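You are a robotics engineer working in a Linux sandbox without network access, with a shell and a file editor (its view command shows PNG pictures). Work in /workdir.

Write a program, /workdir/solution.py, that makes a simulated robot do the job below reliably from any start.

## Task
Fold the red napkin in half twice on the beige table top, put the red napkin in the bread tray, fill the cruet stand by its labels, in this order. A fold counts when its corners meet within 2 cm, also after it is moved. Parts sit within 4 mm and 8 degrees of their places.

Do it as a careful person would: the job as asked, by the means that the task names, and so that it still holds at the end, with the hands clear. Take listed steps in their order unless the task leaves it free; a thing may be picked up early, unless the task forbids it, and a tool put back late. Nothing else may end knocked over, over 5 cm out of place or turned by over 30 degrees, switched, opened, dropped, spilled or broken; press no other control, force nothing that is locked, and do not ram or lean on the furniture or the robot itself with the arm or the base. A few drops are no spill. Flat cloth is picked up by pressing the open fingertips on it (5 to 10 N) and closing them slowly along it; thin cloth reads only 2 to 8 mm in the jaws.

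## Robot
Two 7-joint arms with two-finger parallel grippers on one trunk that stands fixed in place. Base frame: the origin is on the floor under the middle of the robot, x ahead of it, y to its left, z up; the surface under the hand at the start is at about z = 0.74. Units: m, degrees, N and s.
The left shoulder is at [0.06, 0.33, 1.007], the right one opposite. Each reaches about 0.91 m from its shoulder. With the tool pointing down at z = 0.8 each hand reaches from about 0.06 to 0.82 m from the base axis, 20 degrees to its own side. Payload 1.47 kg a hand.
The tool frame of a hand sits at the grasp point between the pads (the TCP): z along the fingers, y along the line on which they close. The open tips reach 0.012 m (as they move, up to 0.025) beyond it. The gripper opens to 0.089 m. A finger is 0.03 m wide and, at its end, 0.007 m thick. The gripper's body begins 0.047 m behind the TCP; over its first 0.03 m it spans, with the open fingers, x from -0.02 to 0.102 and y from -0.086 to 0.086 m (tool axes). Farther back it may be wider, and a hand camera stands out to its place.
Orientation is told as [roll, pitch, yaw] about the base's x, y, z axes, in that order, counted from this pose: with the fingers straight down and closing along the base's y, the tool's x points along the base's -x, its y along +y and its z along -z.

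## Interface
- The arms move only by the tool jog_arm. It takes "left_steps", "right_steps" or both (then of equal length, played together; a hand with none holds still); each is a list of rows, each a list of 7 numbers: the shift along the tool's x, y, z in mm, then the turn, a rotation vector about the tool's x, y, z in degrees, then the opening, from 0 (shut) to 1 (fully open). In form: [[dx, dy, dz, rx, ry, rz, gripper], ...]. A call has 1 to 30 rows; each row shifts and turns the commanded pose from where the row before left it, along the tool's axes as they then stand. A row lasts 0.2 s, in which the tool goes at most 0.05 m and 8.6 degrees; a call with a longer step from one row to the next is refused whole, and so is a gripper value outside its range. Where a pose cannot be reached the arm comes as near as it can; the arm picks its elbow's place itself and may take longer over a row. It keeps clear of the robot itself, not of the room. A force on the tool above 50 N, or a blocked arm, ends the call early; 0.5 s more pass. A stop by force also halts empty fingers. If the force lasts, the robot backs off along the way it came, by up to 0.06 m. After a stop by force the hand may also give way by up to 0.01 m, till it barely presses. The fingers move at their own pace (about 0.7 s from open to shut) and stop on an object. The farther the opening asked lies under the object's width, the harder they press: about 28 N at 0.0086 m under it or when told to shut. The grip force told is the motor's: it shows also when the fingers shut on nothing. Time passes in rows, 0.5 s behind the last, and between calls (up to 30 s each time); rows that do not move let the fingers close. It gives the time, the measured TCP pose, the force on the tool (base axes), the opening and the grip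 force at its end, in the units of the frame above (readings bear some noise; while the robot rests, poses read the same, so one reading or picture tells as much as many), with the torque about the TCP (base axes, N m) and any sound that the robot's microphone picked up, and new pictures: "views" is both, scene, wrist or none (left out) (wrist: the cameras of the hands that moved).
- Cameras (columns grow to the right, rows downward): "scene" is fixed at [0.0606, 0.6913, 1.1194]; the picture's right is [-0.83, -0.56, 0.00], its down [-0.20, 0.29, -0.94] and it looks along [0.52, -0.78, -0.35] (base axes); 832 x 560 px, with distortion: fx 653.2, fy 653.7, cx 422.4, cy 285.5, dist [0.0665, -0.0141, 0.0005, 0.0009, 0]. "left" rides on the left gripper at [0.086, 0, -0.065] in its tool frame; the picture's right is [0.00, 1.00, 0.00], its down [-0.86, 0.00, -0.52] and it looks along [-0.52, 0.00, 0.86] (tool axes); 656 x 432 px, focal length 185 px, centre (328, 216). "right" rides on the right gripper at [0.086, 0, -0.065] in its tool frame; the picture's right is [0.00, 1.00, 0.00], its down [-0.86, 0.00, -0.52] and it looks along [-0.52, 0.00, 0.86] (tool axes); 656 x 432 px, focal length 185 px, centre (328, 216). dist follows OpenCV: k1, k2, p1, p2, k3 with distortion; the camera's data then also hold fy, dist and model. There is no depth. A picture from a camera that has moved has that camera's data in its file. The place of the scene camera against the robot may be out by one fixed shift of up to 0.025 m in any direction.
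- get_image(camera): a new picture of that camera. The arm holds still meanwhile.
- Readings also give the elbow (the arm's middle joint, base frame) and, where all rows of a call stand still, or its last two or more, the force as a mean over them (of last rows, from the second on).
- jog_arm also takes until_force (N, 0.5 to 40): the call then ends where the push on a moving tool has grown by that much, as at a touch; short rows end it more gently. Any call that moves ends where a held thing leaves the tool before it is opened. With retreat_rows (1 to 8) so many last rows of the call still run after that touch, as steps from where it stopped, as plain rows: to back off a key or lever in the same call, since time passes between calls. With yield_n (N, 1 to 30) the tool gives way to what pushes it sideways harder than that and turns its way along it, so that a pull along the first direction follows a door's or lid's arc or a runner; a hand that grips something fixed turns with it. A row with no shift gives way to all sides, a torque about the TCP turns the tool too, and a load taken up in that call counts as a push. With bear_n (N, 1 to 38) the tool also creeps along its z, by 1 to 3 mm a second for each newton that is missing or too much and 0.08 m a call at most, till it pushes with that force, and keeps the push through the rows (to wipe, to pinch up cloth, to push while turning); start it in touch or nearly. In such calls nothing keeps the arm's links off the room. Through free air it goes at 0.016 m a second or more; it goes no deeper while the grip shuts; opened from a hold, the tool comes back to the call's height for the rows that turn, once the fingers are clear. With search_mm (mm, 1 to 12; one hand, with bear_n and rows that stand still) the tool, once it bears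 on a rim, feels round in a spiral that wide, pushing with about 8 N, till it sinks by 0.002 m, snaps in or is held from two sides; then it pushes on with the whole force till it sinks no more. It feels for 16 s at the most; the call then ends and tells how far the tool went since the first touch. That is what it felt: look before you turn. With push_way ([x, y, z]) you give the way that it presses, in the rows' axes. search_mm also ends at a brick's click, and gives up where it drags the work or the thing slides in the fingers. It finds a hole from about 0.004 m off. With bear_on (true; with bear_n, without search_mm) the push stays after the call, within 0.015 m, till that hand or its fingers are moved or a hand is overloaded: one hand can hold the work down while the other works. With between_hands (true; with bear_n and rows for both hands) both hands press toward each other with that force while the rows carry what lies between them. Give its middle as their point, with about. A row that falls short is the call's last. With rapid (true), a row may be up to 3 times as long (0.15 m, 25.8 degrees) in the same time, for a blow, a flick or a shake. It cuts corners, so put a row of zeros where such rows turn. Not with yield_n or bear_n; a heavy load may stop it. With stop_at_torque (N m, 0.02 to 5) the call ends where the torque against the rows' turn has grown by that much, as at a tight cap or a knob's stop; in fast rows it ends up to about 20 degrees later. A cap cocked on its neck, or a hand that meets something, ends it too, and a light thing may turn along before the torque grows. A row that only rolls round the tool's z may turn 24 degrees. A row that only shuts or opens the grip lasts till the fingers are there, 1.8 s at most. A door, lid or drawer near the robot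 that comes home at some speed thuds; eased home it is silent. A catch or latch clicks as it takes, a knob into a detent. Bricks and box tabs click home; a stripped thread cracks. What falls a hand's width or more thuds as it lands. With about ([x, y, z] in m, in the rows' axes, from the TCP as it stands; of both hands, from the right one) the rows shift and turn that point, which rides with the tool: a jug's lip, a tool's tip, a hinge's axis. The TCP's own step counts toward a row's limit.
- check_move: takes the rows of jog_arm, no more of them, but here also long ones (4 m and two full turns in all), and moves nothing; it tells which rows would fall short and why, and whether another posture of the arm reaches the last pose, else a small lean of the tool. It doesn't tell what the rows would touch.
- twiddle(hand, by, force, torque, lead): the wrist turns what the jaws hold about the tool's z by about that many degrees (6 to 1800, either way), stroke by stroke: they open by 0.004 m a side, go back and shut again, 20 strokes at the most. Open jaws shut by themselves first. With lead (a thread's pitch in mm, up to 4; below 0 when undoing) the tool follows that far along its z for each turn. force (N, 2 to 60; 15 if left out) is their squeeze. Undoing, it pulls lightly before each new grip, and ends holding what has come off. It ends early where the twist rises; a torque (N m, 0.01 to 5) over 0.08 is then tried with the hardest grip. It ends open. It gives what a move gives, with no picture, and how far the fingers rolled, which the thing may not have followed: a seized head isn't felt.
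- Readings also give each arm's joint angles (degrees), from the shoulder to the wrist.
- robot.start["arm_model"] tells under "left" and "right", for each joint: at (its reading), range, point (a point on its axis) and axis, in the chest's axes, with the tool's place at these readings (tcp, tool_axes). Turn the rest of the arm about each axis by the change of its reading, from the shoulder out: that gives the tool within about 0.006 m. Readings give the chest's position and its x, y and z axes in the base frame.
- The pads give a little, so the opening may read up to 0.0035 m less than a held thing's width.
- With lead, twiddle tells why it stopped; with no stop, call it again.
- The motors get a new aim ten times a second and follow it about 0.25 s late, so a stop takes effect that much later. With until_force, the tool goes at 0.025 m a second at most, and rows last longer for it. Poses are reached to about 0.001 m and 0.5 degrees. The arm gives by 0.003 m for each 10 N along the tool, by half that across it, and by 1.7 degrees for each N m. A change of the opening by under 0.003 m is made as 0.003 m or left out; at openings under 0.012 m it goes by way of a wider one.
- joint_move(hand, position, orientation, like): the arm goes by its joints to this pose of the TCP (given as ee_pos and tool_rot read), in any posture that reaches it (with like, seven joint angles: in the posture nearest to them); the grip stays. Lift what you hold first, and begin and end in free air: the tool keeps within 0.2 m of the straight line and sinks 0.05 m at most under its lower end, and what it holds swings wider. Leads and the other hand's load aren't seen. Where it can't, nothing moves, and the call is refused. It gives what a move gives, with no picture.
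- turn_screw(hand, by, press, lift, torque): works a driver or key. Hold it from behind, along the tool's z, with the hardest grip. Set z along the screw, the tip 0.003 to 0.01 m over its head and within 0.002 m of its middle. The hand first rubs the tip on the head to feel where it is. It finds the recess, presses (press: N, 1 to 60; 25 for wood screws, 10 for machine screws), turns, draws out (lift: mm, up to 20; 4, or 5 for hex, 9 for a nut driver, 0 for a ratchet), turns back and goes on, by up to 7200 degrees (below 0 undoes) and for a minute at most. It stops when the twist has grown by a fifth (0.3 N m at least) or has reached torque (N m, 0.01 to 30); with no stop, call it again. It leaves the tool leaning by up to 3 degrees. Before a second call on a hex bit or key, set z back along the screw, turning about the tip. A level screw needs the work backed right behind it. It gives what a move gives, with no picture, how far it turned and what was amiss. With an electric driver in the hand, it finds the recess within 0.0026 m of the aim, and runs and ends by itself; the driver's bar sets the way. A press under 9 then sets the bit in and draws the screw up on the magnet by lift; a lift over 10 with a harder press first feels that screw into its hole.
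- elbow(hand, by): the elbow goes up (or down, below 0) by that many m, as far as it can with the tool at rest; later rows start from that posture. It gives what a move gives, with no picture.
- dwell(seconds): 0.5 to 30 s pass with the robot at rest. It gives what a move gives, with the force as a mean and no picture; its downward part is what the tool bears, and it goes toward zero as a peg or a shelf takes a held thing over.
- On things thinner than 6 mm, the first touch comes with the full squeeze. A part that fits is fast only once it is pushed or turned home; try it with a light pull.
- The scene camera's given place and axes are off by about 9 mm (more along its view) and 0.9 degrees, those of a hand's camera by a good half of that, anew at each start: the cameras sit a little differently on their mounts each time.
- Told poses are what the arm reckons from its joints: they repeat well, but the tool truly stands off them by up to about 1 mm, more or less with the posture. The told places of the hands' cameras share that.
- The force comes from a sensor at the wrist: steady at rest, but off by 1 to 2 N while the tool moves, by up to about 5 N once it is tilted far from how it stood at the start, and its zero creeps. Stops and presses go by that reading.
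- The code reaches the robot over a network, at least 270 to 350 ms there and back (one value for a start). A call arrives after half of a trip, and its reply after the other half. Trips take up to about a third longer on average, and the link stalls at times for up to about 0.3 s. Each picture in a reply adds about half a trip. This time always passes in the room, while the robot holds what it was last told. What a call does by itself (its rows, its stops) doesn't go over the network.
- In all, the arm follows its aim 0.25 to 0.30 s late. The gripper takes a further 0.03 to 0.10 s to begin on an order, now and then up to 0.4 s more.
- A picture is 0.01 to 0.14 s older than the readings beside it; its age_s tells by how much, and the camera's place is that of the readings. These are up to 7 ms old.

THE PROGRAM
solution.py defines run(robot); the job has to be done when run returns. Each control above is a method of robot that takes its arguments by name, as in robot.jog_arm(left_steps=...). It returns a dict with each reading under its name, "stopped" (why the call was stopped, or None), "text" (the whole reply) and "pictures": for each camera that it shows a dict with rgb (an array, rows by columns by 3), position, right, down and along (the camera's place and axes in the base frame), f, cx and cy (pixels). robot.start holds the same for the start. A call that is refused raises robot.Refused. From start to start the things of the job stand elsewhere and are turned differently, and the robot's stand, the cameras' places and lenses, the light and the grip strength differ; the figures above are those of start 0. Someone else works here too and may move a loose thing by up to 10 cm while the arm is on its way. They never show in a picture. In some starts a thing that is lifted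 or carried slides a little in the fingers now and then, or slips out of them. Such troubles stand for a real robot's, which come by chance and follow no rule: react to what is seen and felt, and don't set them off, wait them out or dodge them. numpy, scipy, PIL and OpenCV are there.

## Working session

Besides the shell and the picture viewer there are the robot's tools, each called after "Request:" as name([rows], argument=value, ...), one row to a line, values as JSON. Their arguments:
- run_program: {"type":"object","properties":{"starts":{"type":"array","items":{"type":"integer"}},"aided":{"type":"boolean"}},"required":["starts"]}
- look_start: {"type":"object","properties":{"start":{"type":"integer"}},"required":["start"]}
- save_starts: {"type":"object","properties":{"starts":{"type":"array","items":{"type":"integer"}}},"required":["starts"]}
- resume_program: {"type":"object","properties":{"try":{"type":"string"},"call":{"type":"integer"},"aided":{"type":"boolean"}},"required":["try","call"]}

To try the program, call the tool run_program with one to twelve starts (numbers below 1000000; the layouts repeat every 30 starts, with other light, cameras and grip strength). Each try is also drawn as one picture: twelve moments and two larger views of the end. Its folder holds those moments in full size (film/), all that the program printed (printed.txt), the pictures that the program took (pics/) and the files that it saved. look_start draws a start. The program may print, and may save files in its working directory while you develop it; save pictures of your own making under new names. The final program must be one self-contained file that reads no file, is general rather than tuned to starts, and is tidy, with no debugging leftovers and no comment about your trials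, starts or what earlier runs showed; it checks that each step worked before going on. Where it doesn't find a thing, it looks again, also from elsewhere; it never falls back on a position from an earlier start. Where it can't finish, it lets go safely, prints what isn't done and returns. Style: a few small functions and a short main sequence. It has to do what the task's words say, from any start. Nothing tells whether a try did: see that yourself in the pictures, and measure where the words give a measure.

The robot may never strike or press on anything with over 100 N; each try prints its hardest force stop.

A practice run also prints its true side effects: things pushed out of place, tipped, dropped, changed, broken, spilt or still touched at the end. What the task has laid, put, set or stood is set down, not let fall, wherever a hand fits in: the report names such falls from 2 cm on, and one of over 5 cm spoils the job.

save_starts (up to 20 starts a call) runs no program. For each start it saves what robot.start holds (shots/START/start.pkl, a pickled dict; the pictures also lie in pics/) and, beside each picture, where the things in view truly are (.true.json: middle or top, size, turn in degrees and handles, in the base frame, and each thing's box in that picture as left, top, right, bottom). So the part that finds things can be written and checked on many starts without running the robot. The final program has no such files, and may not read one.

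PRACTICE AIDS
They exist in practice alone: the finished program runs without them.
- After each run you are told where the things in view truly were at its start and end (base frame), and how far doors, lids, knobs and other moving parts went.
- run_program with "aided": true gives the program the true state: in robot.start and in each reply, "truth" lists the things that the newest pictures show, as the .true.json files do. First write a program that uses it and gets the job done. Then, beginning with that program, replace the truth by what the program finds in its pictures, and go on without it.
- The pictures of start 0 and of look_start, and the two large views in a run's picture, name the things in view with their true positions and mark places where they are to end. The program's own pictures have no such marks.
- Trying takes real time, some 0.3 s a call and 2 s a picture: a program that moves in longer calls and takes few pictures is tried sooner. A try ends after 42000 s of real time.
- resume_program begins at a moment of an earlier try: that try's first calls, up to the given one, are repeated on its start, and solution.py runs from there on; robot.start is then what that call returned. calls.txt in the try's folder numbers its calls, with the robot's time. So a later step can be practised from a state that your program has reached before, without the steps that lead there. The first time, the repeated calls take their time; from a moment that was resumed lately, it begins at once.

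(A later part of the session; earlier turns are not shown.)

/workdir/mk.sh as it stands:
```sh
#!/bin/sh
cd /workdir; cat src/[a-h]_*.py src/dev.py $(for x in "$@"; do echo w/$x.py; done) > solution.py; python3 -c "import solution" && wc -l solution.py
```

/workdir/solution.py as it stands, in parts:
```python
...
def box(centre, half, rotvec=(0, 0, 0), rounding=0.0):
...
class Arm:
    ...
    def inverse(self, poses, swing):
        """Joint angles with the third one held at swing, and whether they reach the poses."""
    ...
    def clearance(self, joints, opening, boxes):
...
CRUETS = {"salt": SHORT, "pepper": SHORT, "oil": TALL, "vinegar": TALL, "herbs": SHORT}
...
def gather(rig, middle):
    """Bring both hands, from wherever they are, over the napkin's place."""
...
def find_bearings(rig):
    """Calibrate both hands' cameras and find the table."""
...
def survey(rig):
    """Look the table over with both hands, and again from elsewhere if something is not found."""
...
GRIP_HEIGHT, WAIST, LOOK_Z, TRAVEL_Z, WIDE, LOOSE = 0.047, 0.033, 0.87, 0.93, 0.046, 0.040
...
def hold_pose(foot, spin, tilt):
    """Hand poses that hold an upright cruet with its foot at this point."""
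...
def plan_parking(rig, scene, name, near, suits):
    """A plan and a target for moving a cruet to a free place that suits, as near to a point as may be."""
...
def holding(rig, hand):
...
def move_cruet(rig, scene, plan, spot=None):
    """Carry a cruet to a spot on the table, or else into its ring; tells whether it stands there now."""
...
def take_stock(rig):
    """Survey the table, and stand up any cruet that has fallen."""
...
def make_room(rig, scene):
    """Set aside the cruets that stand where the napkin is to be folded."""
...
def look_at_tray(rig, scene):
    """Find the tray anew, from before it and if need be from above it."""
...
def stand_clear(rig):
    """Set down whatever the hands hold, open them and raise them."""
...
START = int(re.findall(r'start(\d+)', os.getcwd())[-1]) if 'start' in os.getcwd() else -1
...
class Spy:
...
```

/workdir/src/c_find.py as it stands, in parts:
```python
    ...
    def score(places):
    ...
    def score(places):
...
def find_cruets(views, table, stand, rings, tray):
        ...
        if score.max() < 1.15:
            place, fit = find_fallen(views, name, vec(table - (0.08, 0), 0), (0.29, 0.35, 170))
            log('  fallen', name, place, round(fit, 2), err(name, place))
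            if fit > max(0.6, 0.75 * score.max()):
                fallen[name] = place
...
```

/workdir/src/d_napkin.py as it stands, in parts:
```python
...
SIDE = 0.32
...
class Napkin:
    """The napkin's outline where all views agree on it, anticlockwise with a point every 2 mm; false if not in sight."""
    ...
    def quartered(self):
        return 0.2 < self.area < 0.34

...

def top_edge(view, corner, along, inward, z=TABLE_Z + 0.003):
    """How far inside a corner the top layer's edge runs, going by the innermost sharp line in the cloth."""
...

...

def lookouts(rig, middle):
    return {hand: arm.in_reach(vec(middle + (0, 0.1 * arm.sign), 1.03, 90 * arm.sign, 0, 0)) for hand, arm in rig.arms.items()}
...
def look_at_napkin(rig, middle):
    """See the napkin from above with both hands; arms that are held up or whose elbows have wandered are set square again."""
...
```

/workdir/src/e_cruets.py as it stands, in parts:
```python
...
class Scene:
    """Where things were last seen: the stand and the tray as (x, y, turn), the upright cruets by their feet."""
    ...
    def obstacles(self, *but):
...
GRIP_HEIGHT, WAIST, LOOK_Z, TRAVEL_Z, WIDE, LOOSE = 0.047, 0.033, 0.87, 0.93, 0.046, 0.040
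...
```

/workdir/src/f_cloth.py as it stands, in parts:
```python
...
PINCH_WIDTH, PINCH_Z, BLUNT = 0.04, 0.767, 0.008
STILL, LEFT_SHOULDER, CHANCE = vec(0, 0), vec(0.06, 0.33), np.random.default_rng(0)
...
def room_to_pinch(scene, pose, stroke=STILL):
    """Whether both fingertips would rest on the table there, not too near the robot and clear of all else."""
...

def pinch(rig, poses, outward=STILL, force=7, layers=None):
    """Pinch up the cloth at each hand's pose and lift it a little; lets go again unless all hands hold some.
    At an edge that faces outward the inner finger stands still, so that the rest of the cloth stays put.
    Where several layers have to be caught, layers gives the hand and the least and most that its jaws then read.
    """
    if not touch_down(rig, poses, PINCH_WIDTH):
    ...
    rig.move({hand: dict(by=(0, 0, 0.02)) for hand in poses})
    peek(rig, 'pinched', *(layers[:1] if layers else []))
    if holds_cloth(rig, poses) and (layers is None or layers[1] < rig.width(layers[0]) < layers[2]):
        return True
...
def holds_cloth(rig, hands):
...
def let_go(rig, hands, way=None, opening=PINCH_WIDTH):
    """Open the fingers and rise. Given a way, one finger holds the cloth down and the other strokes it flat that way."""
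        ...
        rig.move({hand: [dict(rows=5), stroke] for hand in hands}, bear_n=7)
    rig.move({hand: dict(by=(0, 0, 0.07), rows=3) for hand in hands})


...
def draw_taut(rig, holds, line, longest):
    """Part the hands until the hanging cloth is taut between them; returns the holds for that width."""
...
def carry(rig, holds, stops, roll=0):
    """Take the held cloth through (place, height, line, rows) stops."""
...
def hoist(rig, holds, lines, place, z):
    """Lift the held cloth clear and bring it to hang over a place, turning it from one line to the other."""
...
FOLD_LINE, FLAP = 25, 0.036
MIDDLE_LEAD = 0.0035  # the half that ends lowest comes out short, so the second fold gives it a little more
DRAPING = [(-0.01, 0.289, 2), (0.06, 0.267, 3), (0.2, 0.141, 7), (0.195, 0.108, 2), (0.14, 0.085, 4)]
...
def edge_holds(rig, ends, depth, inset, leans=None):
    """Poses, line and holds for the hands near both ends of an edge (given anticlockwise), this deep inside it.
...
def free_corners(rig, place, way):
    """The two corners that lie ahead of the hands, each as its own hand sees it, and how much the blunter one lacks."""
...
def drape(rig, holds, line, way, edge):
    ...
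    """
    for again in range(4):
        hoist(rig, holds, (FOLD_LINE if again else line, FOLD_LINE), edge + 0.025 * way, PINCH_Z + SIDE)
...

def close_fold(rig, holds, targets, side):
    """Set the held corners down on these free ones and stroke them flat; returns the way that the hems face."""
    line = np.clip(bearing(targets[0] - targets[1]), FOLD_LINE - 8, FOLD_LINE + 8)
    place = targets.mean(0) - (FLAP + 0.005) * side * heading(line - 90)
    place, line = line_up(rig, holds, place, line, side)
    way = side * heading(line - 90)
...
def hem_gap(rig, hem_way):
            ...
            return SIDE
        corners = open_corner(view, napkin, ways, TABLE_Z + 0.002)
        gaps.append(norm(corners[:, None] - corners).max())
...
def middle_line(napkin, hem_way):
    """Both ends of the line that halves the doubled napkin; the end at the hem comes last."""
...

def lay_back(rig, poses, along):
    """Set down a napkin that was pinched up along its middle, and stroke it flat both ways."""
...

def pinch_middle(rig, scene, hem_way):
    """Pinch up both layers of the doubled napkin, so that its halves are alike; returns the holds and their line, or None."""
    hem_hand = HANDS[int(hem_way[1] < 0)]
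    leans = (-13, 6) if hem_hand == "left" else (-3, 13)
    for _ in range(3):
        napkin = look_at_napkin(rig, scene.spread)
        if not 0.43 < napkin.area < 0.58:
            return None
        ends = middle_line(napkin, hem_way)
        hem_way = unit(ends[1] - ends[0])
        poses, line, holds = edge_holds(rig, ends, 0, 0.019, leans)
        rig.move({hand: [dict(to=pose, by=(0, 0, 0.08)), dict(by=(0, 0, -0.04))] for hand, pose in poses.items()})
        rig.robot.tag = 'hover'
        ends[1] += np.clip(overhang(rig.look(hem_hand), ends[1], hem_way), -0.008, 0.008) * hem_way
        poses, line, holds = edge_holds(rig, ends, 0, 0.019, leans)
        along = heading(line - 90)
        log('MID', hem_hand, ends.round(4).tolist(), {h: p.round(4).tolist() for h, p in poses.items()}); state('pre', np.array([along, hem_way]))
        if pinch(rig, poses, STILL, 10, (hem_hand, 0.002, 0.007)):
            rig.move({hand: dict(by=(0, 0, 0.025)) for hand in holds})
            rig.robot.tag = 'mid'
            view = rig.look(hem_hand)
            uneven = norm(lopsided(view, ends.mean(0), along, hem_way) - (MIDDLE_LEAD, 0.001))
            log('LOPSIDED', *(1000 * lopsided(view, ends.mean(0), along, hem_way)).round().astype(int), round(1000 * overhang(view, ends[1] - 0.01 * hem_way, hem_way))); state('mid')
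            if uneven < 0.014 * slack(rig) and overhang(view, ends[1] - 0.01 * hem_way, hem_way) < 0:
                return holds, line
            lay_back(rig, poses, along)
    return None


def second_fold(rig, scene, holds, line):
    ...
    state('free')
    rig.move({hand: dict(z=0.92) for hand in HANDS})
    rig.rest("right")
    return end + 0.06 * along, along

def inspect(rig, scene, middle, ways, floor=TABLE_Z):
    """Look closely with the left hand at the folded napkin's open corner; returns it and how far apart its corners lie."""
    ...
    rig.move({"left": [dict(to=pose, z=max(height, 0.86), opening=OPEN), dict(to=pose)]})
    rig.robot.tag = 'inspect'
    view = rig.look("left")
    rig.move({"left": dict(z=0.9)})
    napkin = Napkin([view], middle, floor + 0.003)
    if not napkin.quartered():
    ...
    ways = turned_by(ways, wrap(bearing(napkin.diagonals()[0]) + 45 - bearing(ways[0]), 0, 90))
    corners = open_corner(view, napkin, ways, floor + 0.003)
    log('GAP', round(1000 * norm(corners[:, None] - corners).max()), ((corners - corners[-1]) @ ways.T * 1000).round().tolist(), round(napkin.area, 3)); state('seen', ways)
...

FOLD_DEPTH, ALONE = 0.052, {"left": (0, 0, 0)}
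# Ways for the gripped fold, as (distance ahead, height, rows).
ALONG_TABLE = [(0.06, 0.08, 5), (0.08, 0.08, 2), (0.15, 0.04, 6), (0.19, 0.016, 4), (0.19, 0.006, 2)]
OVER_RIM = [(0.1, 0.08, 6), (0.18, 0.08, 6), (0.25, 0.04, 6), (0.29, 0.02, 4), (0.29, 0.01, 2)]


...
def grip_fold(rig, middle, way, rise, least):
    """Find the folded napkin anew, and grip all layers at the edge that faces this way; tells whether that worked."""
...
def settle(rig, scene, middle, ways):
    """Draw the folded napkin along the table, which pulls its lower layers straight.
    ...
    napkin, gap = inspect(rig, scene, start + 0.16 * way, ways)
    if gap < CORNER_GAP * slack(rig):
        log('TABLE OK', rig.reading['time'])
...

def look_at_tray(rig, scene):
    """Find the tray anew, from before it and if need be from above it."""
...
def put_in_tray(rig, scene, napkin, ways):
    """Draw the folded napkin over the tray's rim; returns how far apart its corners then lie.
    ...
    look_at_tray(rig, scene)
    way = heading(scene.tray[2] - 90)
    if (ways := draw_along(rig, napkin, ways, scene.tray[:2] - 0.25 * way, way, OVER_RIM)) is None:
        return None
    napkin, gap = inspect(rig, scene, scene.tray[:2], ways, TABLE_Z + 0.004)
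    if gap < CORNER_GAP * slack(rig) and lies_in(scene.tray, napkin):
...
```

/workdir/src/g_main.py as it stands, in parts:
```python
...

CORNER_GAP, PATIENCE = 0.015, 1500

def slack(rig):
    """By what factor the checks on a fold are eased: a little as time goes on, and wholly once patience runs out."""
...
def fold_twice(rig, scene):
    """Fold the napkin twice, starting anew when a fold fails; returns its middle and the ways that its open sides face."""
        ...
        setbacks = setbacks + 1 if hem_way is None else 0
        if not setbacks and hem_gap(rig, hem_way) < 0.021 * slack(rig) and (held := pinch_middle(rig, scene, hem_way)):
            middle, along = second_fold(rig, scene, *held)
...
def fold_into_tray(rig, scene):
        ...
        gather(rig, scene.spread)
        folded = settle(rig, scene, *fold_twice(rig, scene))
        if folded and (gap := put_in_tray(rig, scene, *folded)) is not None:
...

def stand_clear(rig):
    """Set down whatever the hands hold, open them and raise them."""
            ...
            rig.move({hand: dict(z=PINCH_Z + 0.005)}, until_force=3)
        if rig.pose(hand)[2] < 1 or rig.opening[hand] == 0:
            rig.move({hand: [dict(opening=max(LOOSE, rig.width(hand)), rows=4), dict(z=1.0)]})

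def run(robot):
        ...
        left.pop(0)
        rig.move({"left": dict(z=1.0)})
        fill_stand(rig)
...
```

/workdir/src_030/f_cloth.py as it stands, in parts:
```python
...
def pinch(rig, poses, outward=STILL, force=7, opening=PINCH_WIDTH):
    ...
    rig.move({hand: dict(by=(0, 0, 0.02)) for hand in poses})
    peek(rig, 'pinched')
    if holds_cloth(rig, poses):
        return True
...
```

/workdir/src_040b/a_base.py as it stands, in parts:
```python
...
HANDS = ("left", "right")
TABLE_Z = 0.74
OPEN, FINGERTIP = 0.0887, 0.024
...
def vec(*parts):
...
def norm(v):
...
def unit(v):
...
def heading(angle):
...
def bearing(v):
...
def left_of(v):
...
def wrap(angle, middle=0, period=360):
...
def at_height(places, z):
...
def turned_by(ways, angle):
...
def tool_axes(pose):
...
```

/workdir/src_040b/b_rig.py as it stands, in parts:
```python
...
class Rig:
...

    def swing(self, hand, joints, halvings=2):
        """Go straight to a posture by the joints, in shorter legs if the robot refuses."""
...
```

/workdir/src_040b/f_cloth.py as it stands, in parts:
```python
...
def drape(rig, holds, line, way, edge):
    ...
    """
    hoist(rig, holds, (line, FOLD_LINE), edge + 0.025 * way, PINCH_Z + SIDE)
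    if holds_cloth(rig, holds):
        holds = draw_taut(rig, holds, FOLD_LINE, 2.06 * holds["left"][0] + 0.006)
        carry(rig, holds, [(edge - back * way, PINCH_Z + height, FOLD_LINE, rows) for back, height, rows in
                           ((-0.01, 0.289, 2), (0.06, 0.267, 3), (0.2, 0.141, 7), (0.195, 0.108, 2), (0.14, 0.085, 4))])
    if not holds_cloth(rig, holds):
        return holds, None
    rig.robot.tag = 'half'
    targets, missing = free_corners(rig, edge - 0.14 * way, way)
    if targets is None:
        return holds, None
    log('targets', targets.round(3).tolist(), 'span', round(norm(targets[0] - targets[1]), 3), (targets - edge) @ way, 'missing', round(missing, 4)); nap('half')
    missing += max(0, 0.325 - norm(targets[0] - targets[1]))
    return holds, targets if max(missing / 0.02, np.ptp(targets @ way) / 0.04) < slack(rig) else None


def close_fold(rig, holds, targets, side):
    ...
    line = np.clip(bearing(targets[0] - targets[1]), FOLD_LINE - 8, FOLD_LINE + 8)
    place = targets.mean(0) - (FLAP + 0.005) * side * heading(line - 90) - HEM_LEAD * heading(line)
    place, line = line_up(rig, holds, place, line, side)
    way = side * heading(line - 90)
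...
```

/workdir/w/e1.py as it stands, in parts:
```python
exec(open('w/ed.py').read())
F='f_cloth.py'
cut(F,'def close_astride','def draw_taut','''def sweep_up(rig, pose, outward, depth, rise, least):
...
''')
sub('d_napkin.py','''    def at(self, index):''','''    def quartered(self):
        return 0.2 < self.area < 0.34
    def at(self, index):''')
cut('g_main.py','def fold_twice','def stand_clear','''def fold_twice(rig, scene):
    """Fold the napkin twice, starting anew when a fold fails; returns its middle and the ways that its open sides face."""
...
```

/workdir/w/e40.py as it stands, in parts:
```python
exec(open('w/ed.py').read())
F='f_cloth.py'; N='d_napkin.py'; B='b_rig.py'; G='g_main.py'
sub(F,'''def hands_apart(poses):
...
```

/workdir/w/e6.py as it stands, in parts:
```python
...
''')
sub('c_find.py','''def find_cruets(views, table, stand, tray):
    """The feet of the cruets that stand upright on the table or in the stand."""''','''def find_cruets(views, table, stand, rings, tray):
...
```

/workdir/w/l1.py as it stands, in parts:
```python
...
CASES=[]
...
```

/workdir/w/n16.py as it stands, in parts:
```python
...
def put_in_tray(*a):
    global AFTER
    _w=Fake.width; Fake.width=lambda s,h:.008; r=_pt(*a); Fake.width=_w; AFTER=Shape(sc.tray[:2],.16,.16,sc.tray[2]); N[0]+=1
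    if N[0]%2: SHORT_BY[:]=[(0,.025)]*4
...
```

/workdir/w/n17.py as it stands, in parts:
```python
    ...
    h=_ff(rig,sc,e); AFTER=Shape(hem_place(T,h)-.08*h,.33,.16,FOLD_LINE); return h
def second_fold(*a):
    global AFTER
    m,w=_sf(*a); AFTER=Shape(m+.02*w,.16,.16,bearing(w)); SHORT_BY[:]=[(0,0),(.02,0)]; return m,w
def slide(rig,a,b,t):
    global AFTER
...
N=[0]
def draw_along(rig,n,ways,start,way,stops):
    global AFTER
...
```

```bash
cd /workdir; cp -r src src_041; python3 - <<'E'
exec(open('w/ed.py').read())
F='f_cloth.py'
# rising
sub('b_rig.py','''    def swing(self, hand''','''    def rise(self, hands, z):
        """Raise hands to this height at least; an arm that is nearly stretched draws back meanwhile."""
        def way(hand):
            back = 0.35 * (self.joints(hand)[3] < 55) * unit(self.arms[hand].shoulder[:2] - self.pose(hand)[:2])
            return dict(by=max(z - self.pose(hand)[2], 0) * vec(back, 1), rows=3)

        self.move({hand: way(hand) for hand in hands})

    def swing(self, hand''')
sub(F,'''    rig.move({hand: dict(by=(0, 0, 0.07), rows=3) for hand in hands})
''','''    rig.rise(hands, PINCH_Z + 0.072)
''')
sub(F,'''    rig.move({hand: dict(z=0.92) for hand in HANDS})
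''','''    rig.rise(HANDS, 0.92)
''')
cut(F,'def inspect(','    rig.robot.tag = \'inspect\'','''def inspect(rig, scene, middle, ways, in_tray=False):
    """Look closely with the left hand at the folded napkin's open corner; returns it and how far apart its corners lie."""
    place, z = middle + (0.015, 0.1) @ ways, TABLE_Z + 0.003 + 0.004 * in_tray
    spin = wrap(bearing(ways[0]), bearing(place - LEFT_SHOULDER))
    poses = [rig.arms["left"].in_reach(vec(place, height, spin, 0, 0)) for height in (0.82, 0.85, 0.88)]
    pose = next((p for p in poses if room_for(*hand_balls(p[:3], tool_axes(p), OPEN), scene.obstacles()) > 0.008), poses[-1])
    rig.move({"left": [dict(to=poses[-1], opening=OPEN), dict(to=pose)]})
''')
sub(F,'''    rig.move({"left": dict(z=0.9)})
    napkin = Napkin([view], middle, floor + 0.003)''','''    rig.rise(["left"], 0.9)
    napkin = Napkin([view], middle, z)''')
sub(F,'open_corner(view, napkin, ways, floor + 0.003)','open_corner(view, napkin, ways, z, 0.2, 0.034 if in_tray else 0.053)')
sub(F,'open_corner(view, napkin, ways, TABLE_Z + 0.002)','open_corner(view, napkin, ways, TABLE_Z + 0.002, 0.5, 0.053)')
sub('d_napkin.py','return 0.2 < self.area < 0.34','return 0.17 < self.area < 0.34')
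cut('d_napkin.py','def top_edge(','def lookouts','''def top_edge(view, corner, along, inward, z, deepest):
    """How far inside a corner the top layer's edge runs, going by the innermost sharp line that ends no broad shadow."""
    insets, run = np.arange(-0.006, 0.058, 0.0004), np.arange(0, 0.03, 0.0006)
    offsets = insets[:, None] + np.linspace(-0.2, 0.2, 11)[:, None, None] * run
    points = corner + (0.016 + run[:, None]) * along + offsets[..., None] * inward
    shade = view.sample(np.log(view.rgb[..., 0] + 20), at_height(points, z)).mean(-1)
    sharp = np.abs(gaussian_filter1d(shade, 1.6) - gaussian_filter1d(shade, 3.2)).max(0)
    lines = np.flatnonzero((sharp == maximum_filter1d(sharp, 11)) & (sharp > 0.01) & (insets < deepest))
    return max((insets[i] for i in lines if insets[i] < 0.017 or shade[:, i + 5:i + 15].mean() - shade[:, 17:i - 10].mean() < 0.3),
               default=0)


def open_corner(view, napkin, ways, z, slant, deepest):
    """The corners that show where the napkin's open sides, facing these ways, meet; the top layer's comes last.

    Those that stand out are sought at this slant to the sides, and the top layer's edges up to this deep inside them.
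    """
    tips = napkin.outline[(napkin.outline @ (ways + slant * ways[::-1]).T).argmax(0)]
    outer = (tips @ ways.T).max(0) @ ways
    top = outer - sum(top_edge(view, outer, -along, -out, z, deepest) * out for out, along in (ways, ways[::-1]))
    return np.vstack([tips, top])


''')
# pinch
sub(F,'def pinch(rig, poses, outward=STILL, force=7, layers=None):','def pinch(rig, poses, outward=STILL, force=7):')
sub(F,'''    Where several layers have to be caught, layers gives the hand and the least and most that its jaws then read.
''','')
sub(F,"peek(rig, 'pinched', *(layers[:1] if layers else []))","peek(rig, 'pinched')")
sub(F,"if holds_cloth(rig, poses) and (layers is None or layers[1] < rig.width(layers[0]) < layers[2]):","if holds_cloth(rig, poses):")
cut(F,'    for again in range(4):','def close_fold','''    hoist(rig, holds, (line, FOLD_LINE), edge + 0.025 * way, PINCH_Z + SIDE)
    if not holds_cloth(rig, holds):
        return holds, None
    holds = draw_taut(rig, holds, FOLD_LINE, 2.06 * holds["left"][0] + 0.006)
    carry(rig, holds, [(edge - back * way, PINCH_Z + height, FOLD_LINE, rows) for back, height, rows in DRAPING])
    rig.robot.tag = 'half'
    targets, missing = free_corners(rig, edge - 0.14 * way, way)
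    if targets is None or not holds_cloth(rig, holds):
        return holds, None
    log('targets', 0, targets.round(3).tolist(), 'span', round(norm(targets[0] - targets[1]), 3), (targets - edge) @ way, 'missing', round(missing, 4)); nap('half')
    missing += max(0, 0.325 - norm(targets[0] - targets[1]))
    return holds, targets if max(missing / 0.02, np.ptp(targets @ way) / 0.04) < slack(rig) else None


''')
sub(F,'''MIDDLE_LEAD = 0.0035  # the half that ends lowest comes out short, so the second fold gives it a little more''','''HEM_LEAD, MIDDLE_LEAD = 0.004, 0.0045  # the layer that ends lowest comes out short, so each fold gives it a little more''')
sub(F,"(FLAP + 0.005) * side * heading(line - 90)\n","(FLAP + 0.005) * side * heading(line - 90) - HEM_LEAD * heading(line)\n")
cut(F,'def lay_back(','def second_fold','''def pinch_middle(rig, scene, hem_way):
    """Pinch up both layers of the doubled napkin, so that its halves are alike; returns the holds and their line, or None."""
    hem_hand = HANDS[int(hem_way[1] < 0)]
    leans = (-13, 6) if hem_hand == "left" else (-3, 13)
    napkin = look_at_napkin(rig, scene.spread)
    if not 0.43 < napkin.area < 0.58:
        return None
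    ends = middle_line(napkin, hem_way)
    hem_way, poses = unit(ends[1] - ends[0]), edge_holds(rig, ends, 0, 0.019, leans)[0]
    rig.move({hand: [dict(to=pose, by=(0, 0, 0.08)), dict(by=(0, 0, -0.04))] for hand, pose in poses.items()})
    rig.robot.tag = 'hover'
    ends[1] += np.clip(overhang(rig.look(hem_hand), ends[1], hem_way), -0.008, 0.008) * hem_way
    poses, line, holds = edge_holds(rig, ends, 0, 0.019, leans)
    log('MID', hem_hand, ends.round(4).tolist(), {h: p.round(4).tolist() for h, p in poses.items()}); state('pre', np.array([heading(line - 90), hem_way]))
    if not pinch(rig, poses, STILL, 10):
        return None
    rig.move({hand: dict(by=(0, 0, 0.025)) for hand in holds})
    rig.robot.tag = 'mid'
    view = rig.look(hem_hand)
    uneven = norm(lopsided(view, ends.mean(0), heading(line - 90), hem_way) - (MIDDLE_LEAD, 0.001))
    log('LOPSIDED', *(1000 * lopsided(view, ends.mean(0), heading(line - 90), hem_way)).round().astype(int), round(1000 * overhang(view, ends[1] - 0.01 * hem_way, hem_way))); state('mid')
    if uneven < 0.014 * slack(rig) and overhang(view, ends[1] - 0.01 * hem_way, hem_way) < 0.005:
        return holds, line
    rig.move({hand: dict(z=pose[2] + 0.004) for hand, pose in poses.items()})
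    let_go(rig, poses)
    return None


''')
cut(F,'FOLD_DEPTH, ALONE','def slide','''FOLD_DEPTH, ALONE = 0.052, {"left": (0, 0, 0)}
OVER_RIM = [(0.1, 0.08, 6), (0.18, 0.08, 6), (0.25, 0.04, 6), (0.29, 0.02, 4), (0.29, 0.01, 2)]  # ahead, height, rows


''')
cut(F,'def draw_along(','def look_at_tray','''def draw_into_tray(rig, scene, napkin, ways):
    """Slide the folded napkin up to the tray, grip its second fold and draw it over the rim.

    Returns the ways that its open sides then face, or None if it could not be gripped.
    """
    way, corners = heading(scene.tray[2] - 90), napkin.corners()
    start, facing = scene.tray[:2] - 0.25 * way, max(left_of(unit(corners - np.roll(corners, -1, 0))), key=lambda out: -out @ ways[0])
    slide(rig, corners.mean(0), start, wrap(bearing(way) - bearing(facing)))
    if not any(grip_fold(rig, start, way, *grip) for grip in ((0.003, 0.004), (0.0015, 0.004), (0.0015, 0.0006))):
        return None
    state('tgrip')
    carry(rig, ALONE, [(start + ahead * way, PINCH_Z + height, bearing(way) + 90, rows) for ahead, height, rows in OVER_RIM])
    state('laid')
    let_go(rig, ALONE, way)
    return turned_by(ways, bearing(-way) - bearing(ways[0]))


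''')
sub(F,'''    way = heading(scene.tray[2] - 90)
    if (ways := draw_along(rig, napkin, ways, scene.tray[:2] - 0.25 * way, way, OVER_RIM)) is None:''','''    if (ways := draw_into_tray(rig, scene, napkin, ways)) is None:''')
sub(F,'inspect(rig, scene, scene.tray[:2], ways, TABLE_Z + 0.004)','inspect(rig, scene, scene.tray[:2], ways, in_tray=True)')
G='g_main.py'
sub(G,'< 0.021 * slack(rig)','< CORNER_GAP * slack(rig)')
cut(G,'        folded = settle(','def stand_clear','''        middle, ways = fold_twice(rig, scene)
        napkin, gap = inspect(rig, scene, middle, ways)
        if napkin.quartered() and gap < CORNER_GAP * slack(rig):
            log('TABLE OK', rig.reading['time'])
            if (gap := put_in_tray(rig, scene, napkin, ways)) is not None:
                return gap
        elif napkin:
            corner = napkin.corner(ways.sum(0)) - 0.03 * ways.sum(0)
            draw_out(rig, scene, rig.arms["left"].in_reach(vec(corner, PINCH_Z + 0.006, 0, 0, 0)), 0.33)


''')
sub(G,'''        if rig.pose(hand)[2] < 1 or rig.opening[hand] == 0:
            rig.move({hand: [dict(opening=max(LOOSE, rig.width(hand)), rows=4), dict(z=1.0)]})''','''            rig.move({hand: dict(opening=max(LOOSE, rig.width(hand)), rows=4)})
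        rig.rise([hand], 1.0)''')
sub(G,'rig.move({"left": dict(z=1.0)})','rig.rise(["left"], 1.0)')
sub(G,'CORNER_GAP, PATIENCE = 0.015, 1500','CORNER_GAP, PATIENCE = 0.0155, 1500')
C='c_find.py'
sub(C,'vec(table - (0.08, 0), 0), (0.29, 0.35, 170))','vec(table - (0.115, 0), 0), (0.255, 0.33, 170))')
sub(C,'if fit > max(0.6, 0.75 * score.max()):','if fit > np.interp(score.max(), (0.75, 1.15), (0.6, 0.95)):')
E
cat w/l4.py | head -20; cat w/n17.py | head -40
```

```text
__name__='x'; exec(open('/workdir/w/l1.py').read())
def compare(s): pass
def err(*a): return ''
def log(*a):
    if a[0]=='  plans': print(*a)
class R: pass
rig=R(); st=pickle.load(open(glob.glob('shots/*/start.pkl')[0],'rb')); rig.arms={h:Arm(st,h) for h in HANDS}
done=set(); SC=[]
for r,name,fs in CASES:
    t=load(fs[0])['truth'][NM[name]]
    if r in done or t['centre'][2]<.5: continue
    done.add(r); vs=[view_of(f) for f in fs][:6]; t0=time.time(); sc=Scene(vs,vs[0].T); print(r,name,t['centre'],sc.fallen,sc.tray,sc.table); SC.append(sc)
    for n in sc.fallen:
        t0=time.time(); p=plan_righting(rig,sc,n); print('    ',round(p[0],3),*p[1:],round(time.time()-t0))
pickle.dump([s.__dict__ for s in SC],open('w/sc.pkl','wb'))
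def log(*a): pass
for sc in SC[:4:3]:
  n=next(iter(sc.fallen)); sp=next(free_spots(sc,n,vec(sc.table+(-.1,.05),.74),1)); print(sp)
  for th in range(0,360,30):
    sc.fallen[n]=vec(sp[:2],th); p=plan_righting(rig,sc,n); print(th,round(p[0],3),*p[1:3],end=' | ')
src=open('w/n11.py').read(); exec(src[:src.index('seen=set()')])
def log(*a): print('   ',*a[:3]) if a[0] in('GAP','DONE x','TABLE OK','tray','F1 abort') else None
def find_tray(v,m,r): return m.copy(),1
class V:
    def sample(s,im,p): return np.ones(p.shape[:-1])
def redness(v): return None
Fake.look=lambda s,h: V()
_ff,_sf,_sl,_gf,_pt,_to,_do=first_fold,second_fold,slide,grip_fold,draw_along,take_out,draw_out
def first_fold(rig,sc,e):
    global AFTER
    h=_ff(rig,sc,e); AFTER=Shape(hem_place(T,h)-.08*h,.33,.16,FOLD_LINE); return h
def second_fold(*a):
    global AFTER
    m,w=_sf(*a); AFTER=Shape(m+.02*w,.16,.16,bearing(w)); SHORT_BY[:]=[(0,0),(.02,0)]; return m,w
def slide(rig,a,b,t):
    global AFTER
    _sl(rig,a,b,t); AFTER=Shape(b,.16,.16,0)
N=[0]
def draw_along(rig,n,ways,start,way,stops):
    global AFTER
    _w=Fake.width; Fake.width=lambda s,h:.008; r=_pt(rig,n,ways,start,way,stops); Fake.width=_w; AFTER=Shape(start+(stops[-1][0]-.035)*way,.16,.16,bearing(way)); N[0]+=1
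    SHORT_BY[:]=[(0,.025)] if N[0]%5 in(1,3) else []
    return r
def draw_out(*a):
    global AFTER
    r=_do(*a); AFTER=Shape(spread_place(T),.322,.322,0); return r
def take_out(*a):
    global AFTER
    _to(*a); AFTER=Shape(spread_place(T),.322,.322,0)
def lopsided(*a): return vec(.004,.002)
def overhang(*a): return -.001
for s in eval(sys.argv[1]):
    th=L[s]; st=load(f'shots/{s}/start.pkl'); rig=Fake(st); rig.sc=sc=rig.scene=mk(th); rig.out=[]; T=sc.table; sc.spread=spread_place(T); sc.fallen={}; SHORT_BY=[]
    make_room(rig,sc); AFTER=Shape(spread_place(T),.322,.322,0)
    print(s,fold_into_tray(rig,sc)); stand_clear(rig)
    print({(b[0],str(b[1]),b[-1]) if b[1]!='unlevel' else 'u' for b in map(lambda b:tuple(map(str,b)),rig.bad)})
```

```bash
cd /workdir; python3 - <<'E'
exec(open('w/ed.py').read())
sub('g_main.py','''            corner = napkin.corner(ways.sum(0)) - 0.03 * ways.sum(0)
            draw_out(rig, scene, rig.arms["left"].in_reach(vec(corner, PINCH_Z + 0.006, 0, 0, 0)), 0.33)
''','''            shake_open(rig, scene, napkin, ways)
''')
sub('f_cloth.py','''def take_out(''','''def shake_open(rig, scene, napkin, ways):
    """Lift the folded napkin by the corner at its open sides, which face these ways, so that it falls open."""
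    pose = rig.arms["left"].in_reach(vec(napkin.corner(ways.sum(0)) - 0.03 * ways.sum(0), PINCH_Z + 0.006, 0, 0, 0))
    if room_to_pinch(scene, pose):
        draw_out(rig, scene, pose, 0.33)


def take_out(''')
s=open('w/n17.py').read()
s=s.replace('draw_along,take_out','draw_into_tray,take_out').replace('def draw_along(rig,n,ways,start,way,stops):','def draw_into_tray(rig,sc,n,ways):').replace('r=_pt(rig,n,ways,start,way,stops)','r=_pt(rig,sc,n,ways)').replace('Shape(start+(stops[-1][0]-.035)*way,.16,.16,bearing(way))','Shape(sc.tray[:2],.16,.16,sc.tray[2])')
open('w/n17.py','w').write(s)
open('w/l6.py','w').write('''__name__='x'; exec(open('/workdir/w/l1.py').read())
def compare(s): pass
def err(*a): return ''
B=[]
def log(*a):
    if a[0]=='  cruet': B[:]=[a[3]]
    if a[0]=='  fallen': print('   ',a[1],'upright',B[0],'fallen',a[3])
for r,name,fs in CASES:
    t=load(fs[0])['truth'][NM[name]]
    if t['centre'][2]<.5: continue
    vs=[view_of(f) for f in fs][:6]; sc=Scene(vs,vs[0].T); print(r,name,t['centre'],sc.fallen,sc.table)
''')
E
(timeout 280 python3 w/l6.py > w/o1.txt 2>&1 &) ; timeout 280 python3 w/n17.py "[13,11,22]" 2>&1 | cut -c1-400 | tail -40; sleep 5; cat w/o1.txt
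```

```text
Traceback (most recent call last):
  File "/workdir/w/n17.py", line 35, in <module>
    print(s,fold_into_tray(rig,sc)); stand_clear(rig)
            ~~~~~~~~~~~~~~^^^^^^^^
  File "<string>", line 1809, in fold_into_tray
  File "<string>", line 1800, in fold_twice
  File "<string>", line 1615, in hem_gap
TypeError: open_corner() takes 4 positional arguments but 6 were given
```

```bash
cd /workdir; grep -n "def open_corner" w/n1*.py; sed -i 's/def open_corner(\([a-z_]*\), *\([a-z_]*\), *\([a-z_]*\), *\([a-z_]*\))/def open_corner(\1,\2,\3,\4,*a)/' w/n1*.py; timeout 280 python3 w/n17.py "[13,11,22]" 2>&1 | cut -c1-400 | tail -40; cat w/o1.txt
```

```text
w/n10.py:47:def open_corner(v,n,ways,z): return n.outline.mean(0)+.078*ways.sum(0)-np.array([(0,0),(0,0),SHORT_BY.pop() if SHORT_BY else (0,0)])@ways
w/n11.py:47:def open_corner(v,n,ways,z): return n.outline.mean(0)+.078*ways.sum(0)-np.array([(0,0),(0,0),SHORT_BY.pop() if SHORT_BY else (0,0)])@ways
    herbs upright 0.53 fallen 1.05
040_start911 herbs [0.534, 0.0, 0.756] {'herbs': array([   0.537,    0.003, -130.   ])} [ 0.61 -0.05]
    salt upright 0.87 fallen 1.08
040_start919 salt [0.577, -0.291, 0.756] {'salt': array([  0.578,  -0.291, 118.   ])} [ 0.61 -0.05]
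    salt upright 0.86 fallen 1.06
040_start919 salt [0.577, -0.291, 0.756] {'salt': array([  0.578,  -0.291, 117.   ])} [ 0.61 -0.05]
    pepper upright 0.58 fallen 1.17
040_start900 pepper [0.626, 0.013, 0.756] {'pepper': array([  0.627,   0.015, 128.   ])} [ 0.66 -0.05]
    salt upright 0.87 fallen 1.02
040_start905 salt [0.589, -0.358, 0.756] {'salt': array([   0.59 ,   -0.357, -178.   ])} [ 0.71 -0.05]
    salt upright 0.8 fallen 1.01
040_start905 salt [0.589, -0.358, 0.756] {'salt': array([   0.589,   -0.357, -178.   ])} [ 0.71 -0.05]
    herbs upright 0.54 fallen 0.85
032_start695 herbs [0.636, -0.05, 0.756] {'herbs': array([   0.637,   -0.052, -163.   ])} [ 0.71 -0.05]
    pepper upright 1.12 fallen 0.44
    salt upright 0.75 fallen 1.05
    vinegar upright 0.55 fallen 0.36
030_start633 salt [0.63, -0.119, 0.756] {'salt': array([  0.628,  -0.12 , -22.   ])} [ 0.66 -0.05]
```

```bash
cd /workdir; sed -i 's/SHORT_BY\[:\]=\[(0,0),(.02,0)\]; return m,w/SHORT_BY[:]=[(.02,0)] if not N[0] else []; N[0]+=not N[0]; return m,w/; s/N\[0\]%5 in(1,3)/N[0]==2/' w/n17.py
cat > w/x16.py <<'E'
_Rig=Rig
class Rig(_Rig):
    def __init__(s,robot): super().__init__(robot); robot.rig=s
_pm=hem_gap
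def hem_gap(rig,hem): state('f1',np.array([heading(wrap(bearing(hem)+90,0,180)),hem])); return _pm(rig,hem)
def slack(rig): return 1.0 if time.time()-_t0<1400 else 1.6
def topple(rig,scene):
    global release
    T=scene.table
    for k in range(3):
        name=list(CRUETS)[(START+k)%5]
        plan,spot=plan_parking(rig,scene,name,scene.cruets[name],lambda s:(s[:,0]>T[0]-.27)&(s[:,0]<T[0]-.03)&(np.abs(s[:,1]-T[1]-.03)<.25))
        if plan.merit>0: break
    else: return log('no topple')
    keep=release
    def lay_down(rig,hand,opening):
        if holding(rig,hand):
            arm=rig.arms[hand]; opts=[]
            for t in (plan.tilt+50,plan.tilt-50):
                p=hold_pose(spot-(0,0,.006),plan.place_spin,t); j,ok=arm.inverse(p[None],plan.posture[2])
                opts.append((arm.clearance(j,LOOSE,scene.obstacles(name)+[box(vec(T,TABLE_Z-.035),(.38,.36,.02))])[0] if ok[0] else -1,t,p))
            m,t,p=max(opts,key=lambda o:o[0]); log('LAYDOWN',name,m,t)
            if m>-.005:
                rig.move({hand:[dict(by=(0,0,.012)),dict(to=p,by=(0,0,.018))]}); rig.move({hand:dict(by=(0,0,-.025))},until_force=2,step=.004)
                rig.move({hand:dict(opening=WIDE,rows=5)})
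        keep(rig,hand,WIDE)
    release=lay_down; move_cruet(rig,scene,plan,spot); release=keep
def run(robot):
    global WALL
    WALL=1750; spy=Spy(robot); rig=Rig(spy)
    try:
        find_bearings(rig); scene=survey(rig)
        if START%3: topple(rig,scene); scene=take_stock(rig)
        scene=make_room(rig,scene); gather(rig,scene.spread); middle,ways=fold_twice(rig,scene)
        napkin,gap=inspect(rig,scene,middle,ways)
        if napkin.quartered():
            look_at_tray(rig,scene); ways=draw_into_tray(rig,scene,napkin,ways); inspect(rig,scene,scene.tray[:2],ways,True); stand_clear(rig)
    except Exception: log(traceback.format_exc())
    state('end'); log('FINISH t',spy.last['time'],'wall',round(time.time()-_t0))
E
./mk.sh x16; python3 w/undef.py solution.py; timeout 70 python3 -u w/n17.py "[11]" > w/o2.txt 2>&1; cut -c1-400 w/o2.txt | tail -20
```

```text
1958 solution.py
unused ['run', 'devrig', 'ROUNDS', 'TRY', 'VAR']
    GAP 20 [[20.0, -0.0], [20.0, -0.0], [0.0, 0.0]]
    GAP 0 [[0.0, 0.0], [0.0, 0.0], [0.0, 0.0]]
    TABLE OK 0
    tray [  0.442  -0.247 -10.   ] [  0.442  -0.247 -10.   ]
    GAP 25 [[-0.0, 25.0], [-0.0, 25.0], [0.0, 0.0]]
    GAP 0 [[0.0, 0.0], [0.0, 0.0], [0.0, 0.0]]
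    TABLE OK 0
    tray [  0.442  -0.247 -10.   ] [  0.442  -0.247 -10.   ]
    GAP 0 [[0.0, 0.0], [0.0, 0.0], [0.0, 0.0]]
    DONE x 0 0
11 0.0
{('l', '[-0.18, -0.25, 0.78, -10.0, 0.0, 0.0]', 'e2 c86 -25'), ('l', '[-0.17, -0.24, 0.79, -10.0, 0.0, 0.0]', 'e0 c93 -14'), 'u', ('l', '[-0.17, -0.24, 0.78, -10.0, 0.0, 0.0]', 'e0 c93 -19'), ('l', '[-0.17, -0.24, 0.78, -10.0, 0.0, 0.0]', 'e0 c93 -24'), ('l', '[-0.18, -0.25, 0.77, -10.0, 0.0, 0.0]', 'e9 c84 -26'), ('l', '[-0.17, -0.22, 0.8, -10.0, 0.0, 0.0]', 'e0 c112 -4'), ('l', '[-0.2, -0.14, 0.
```

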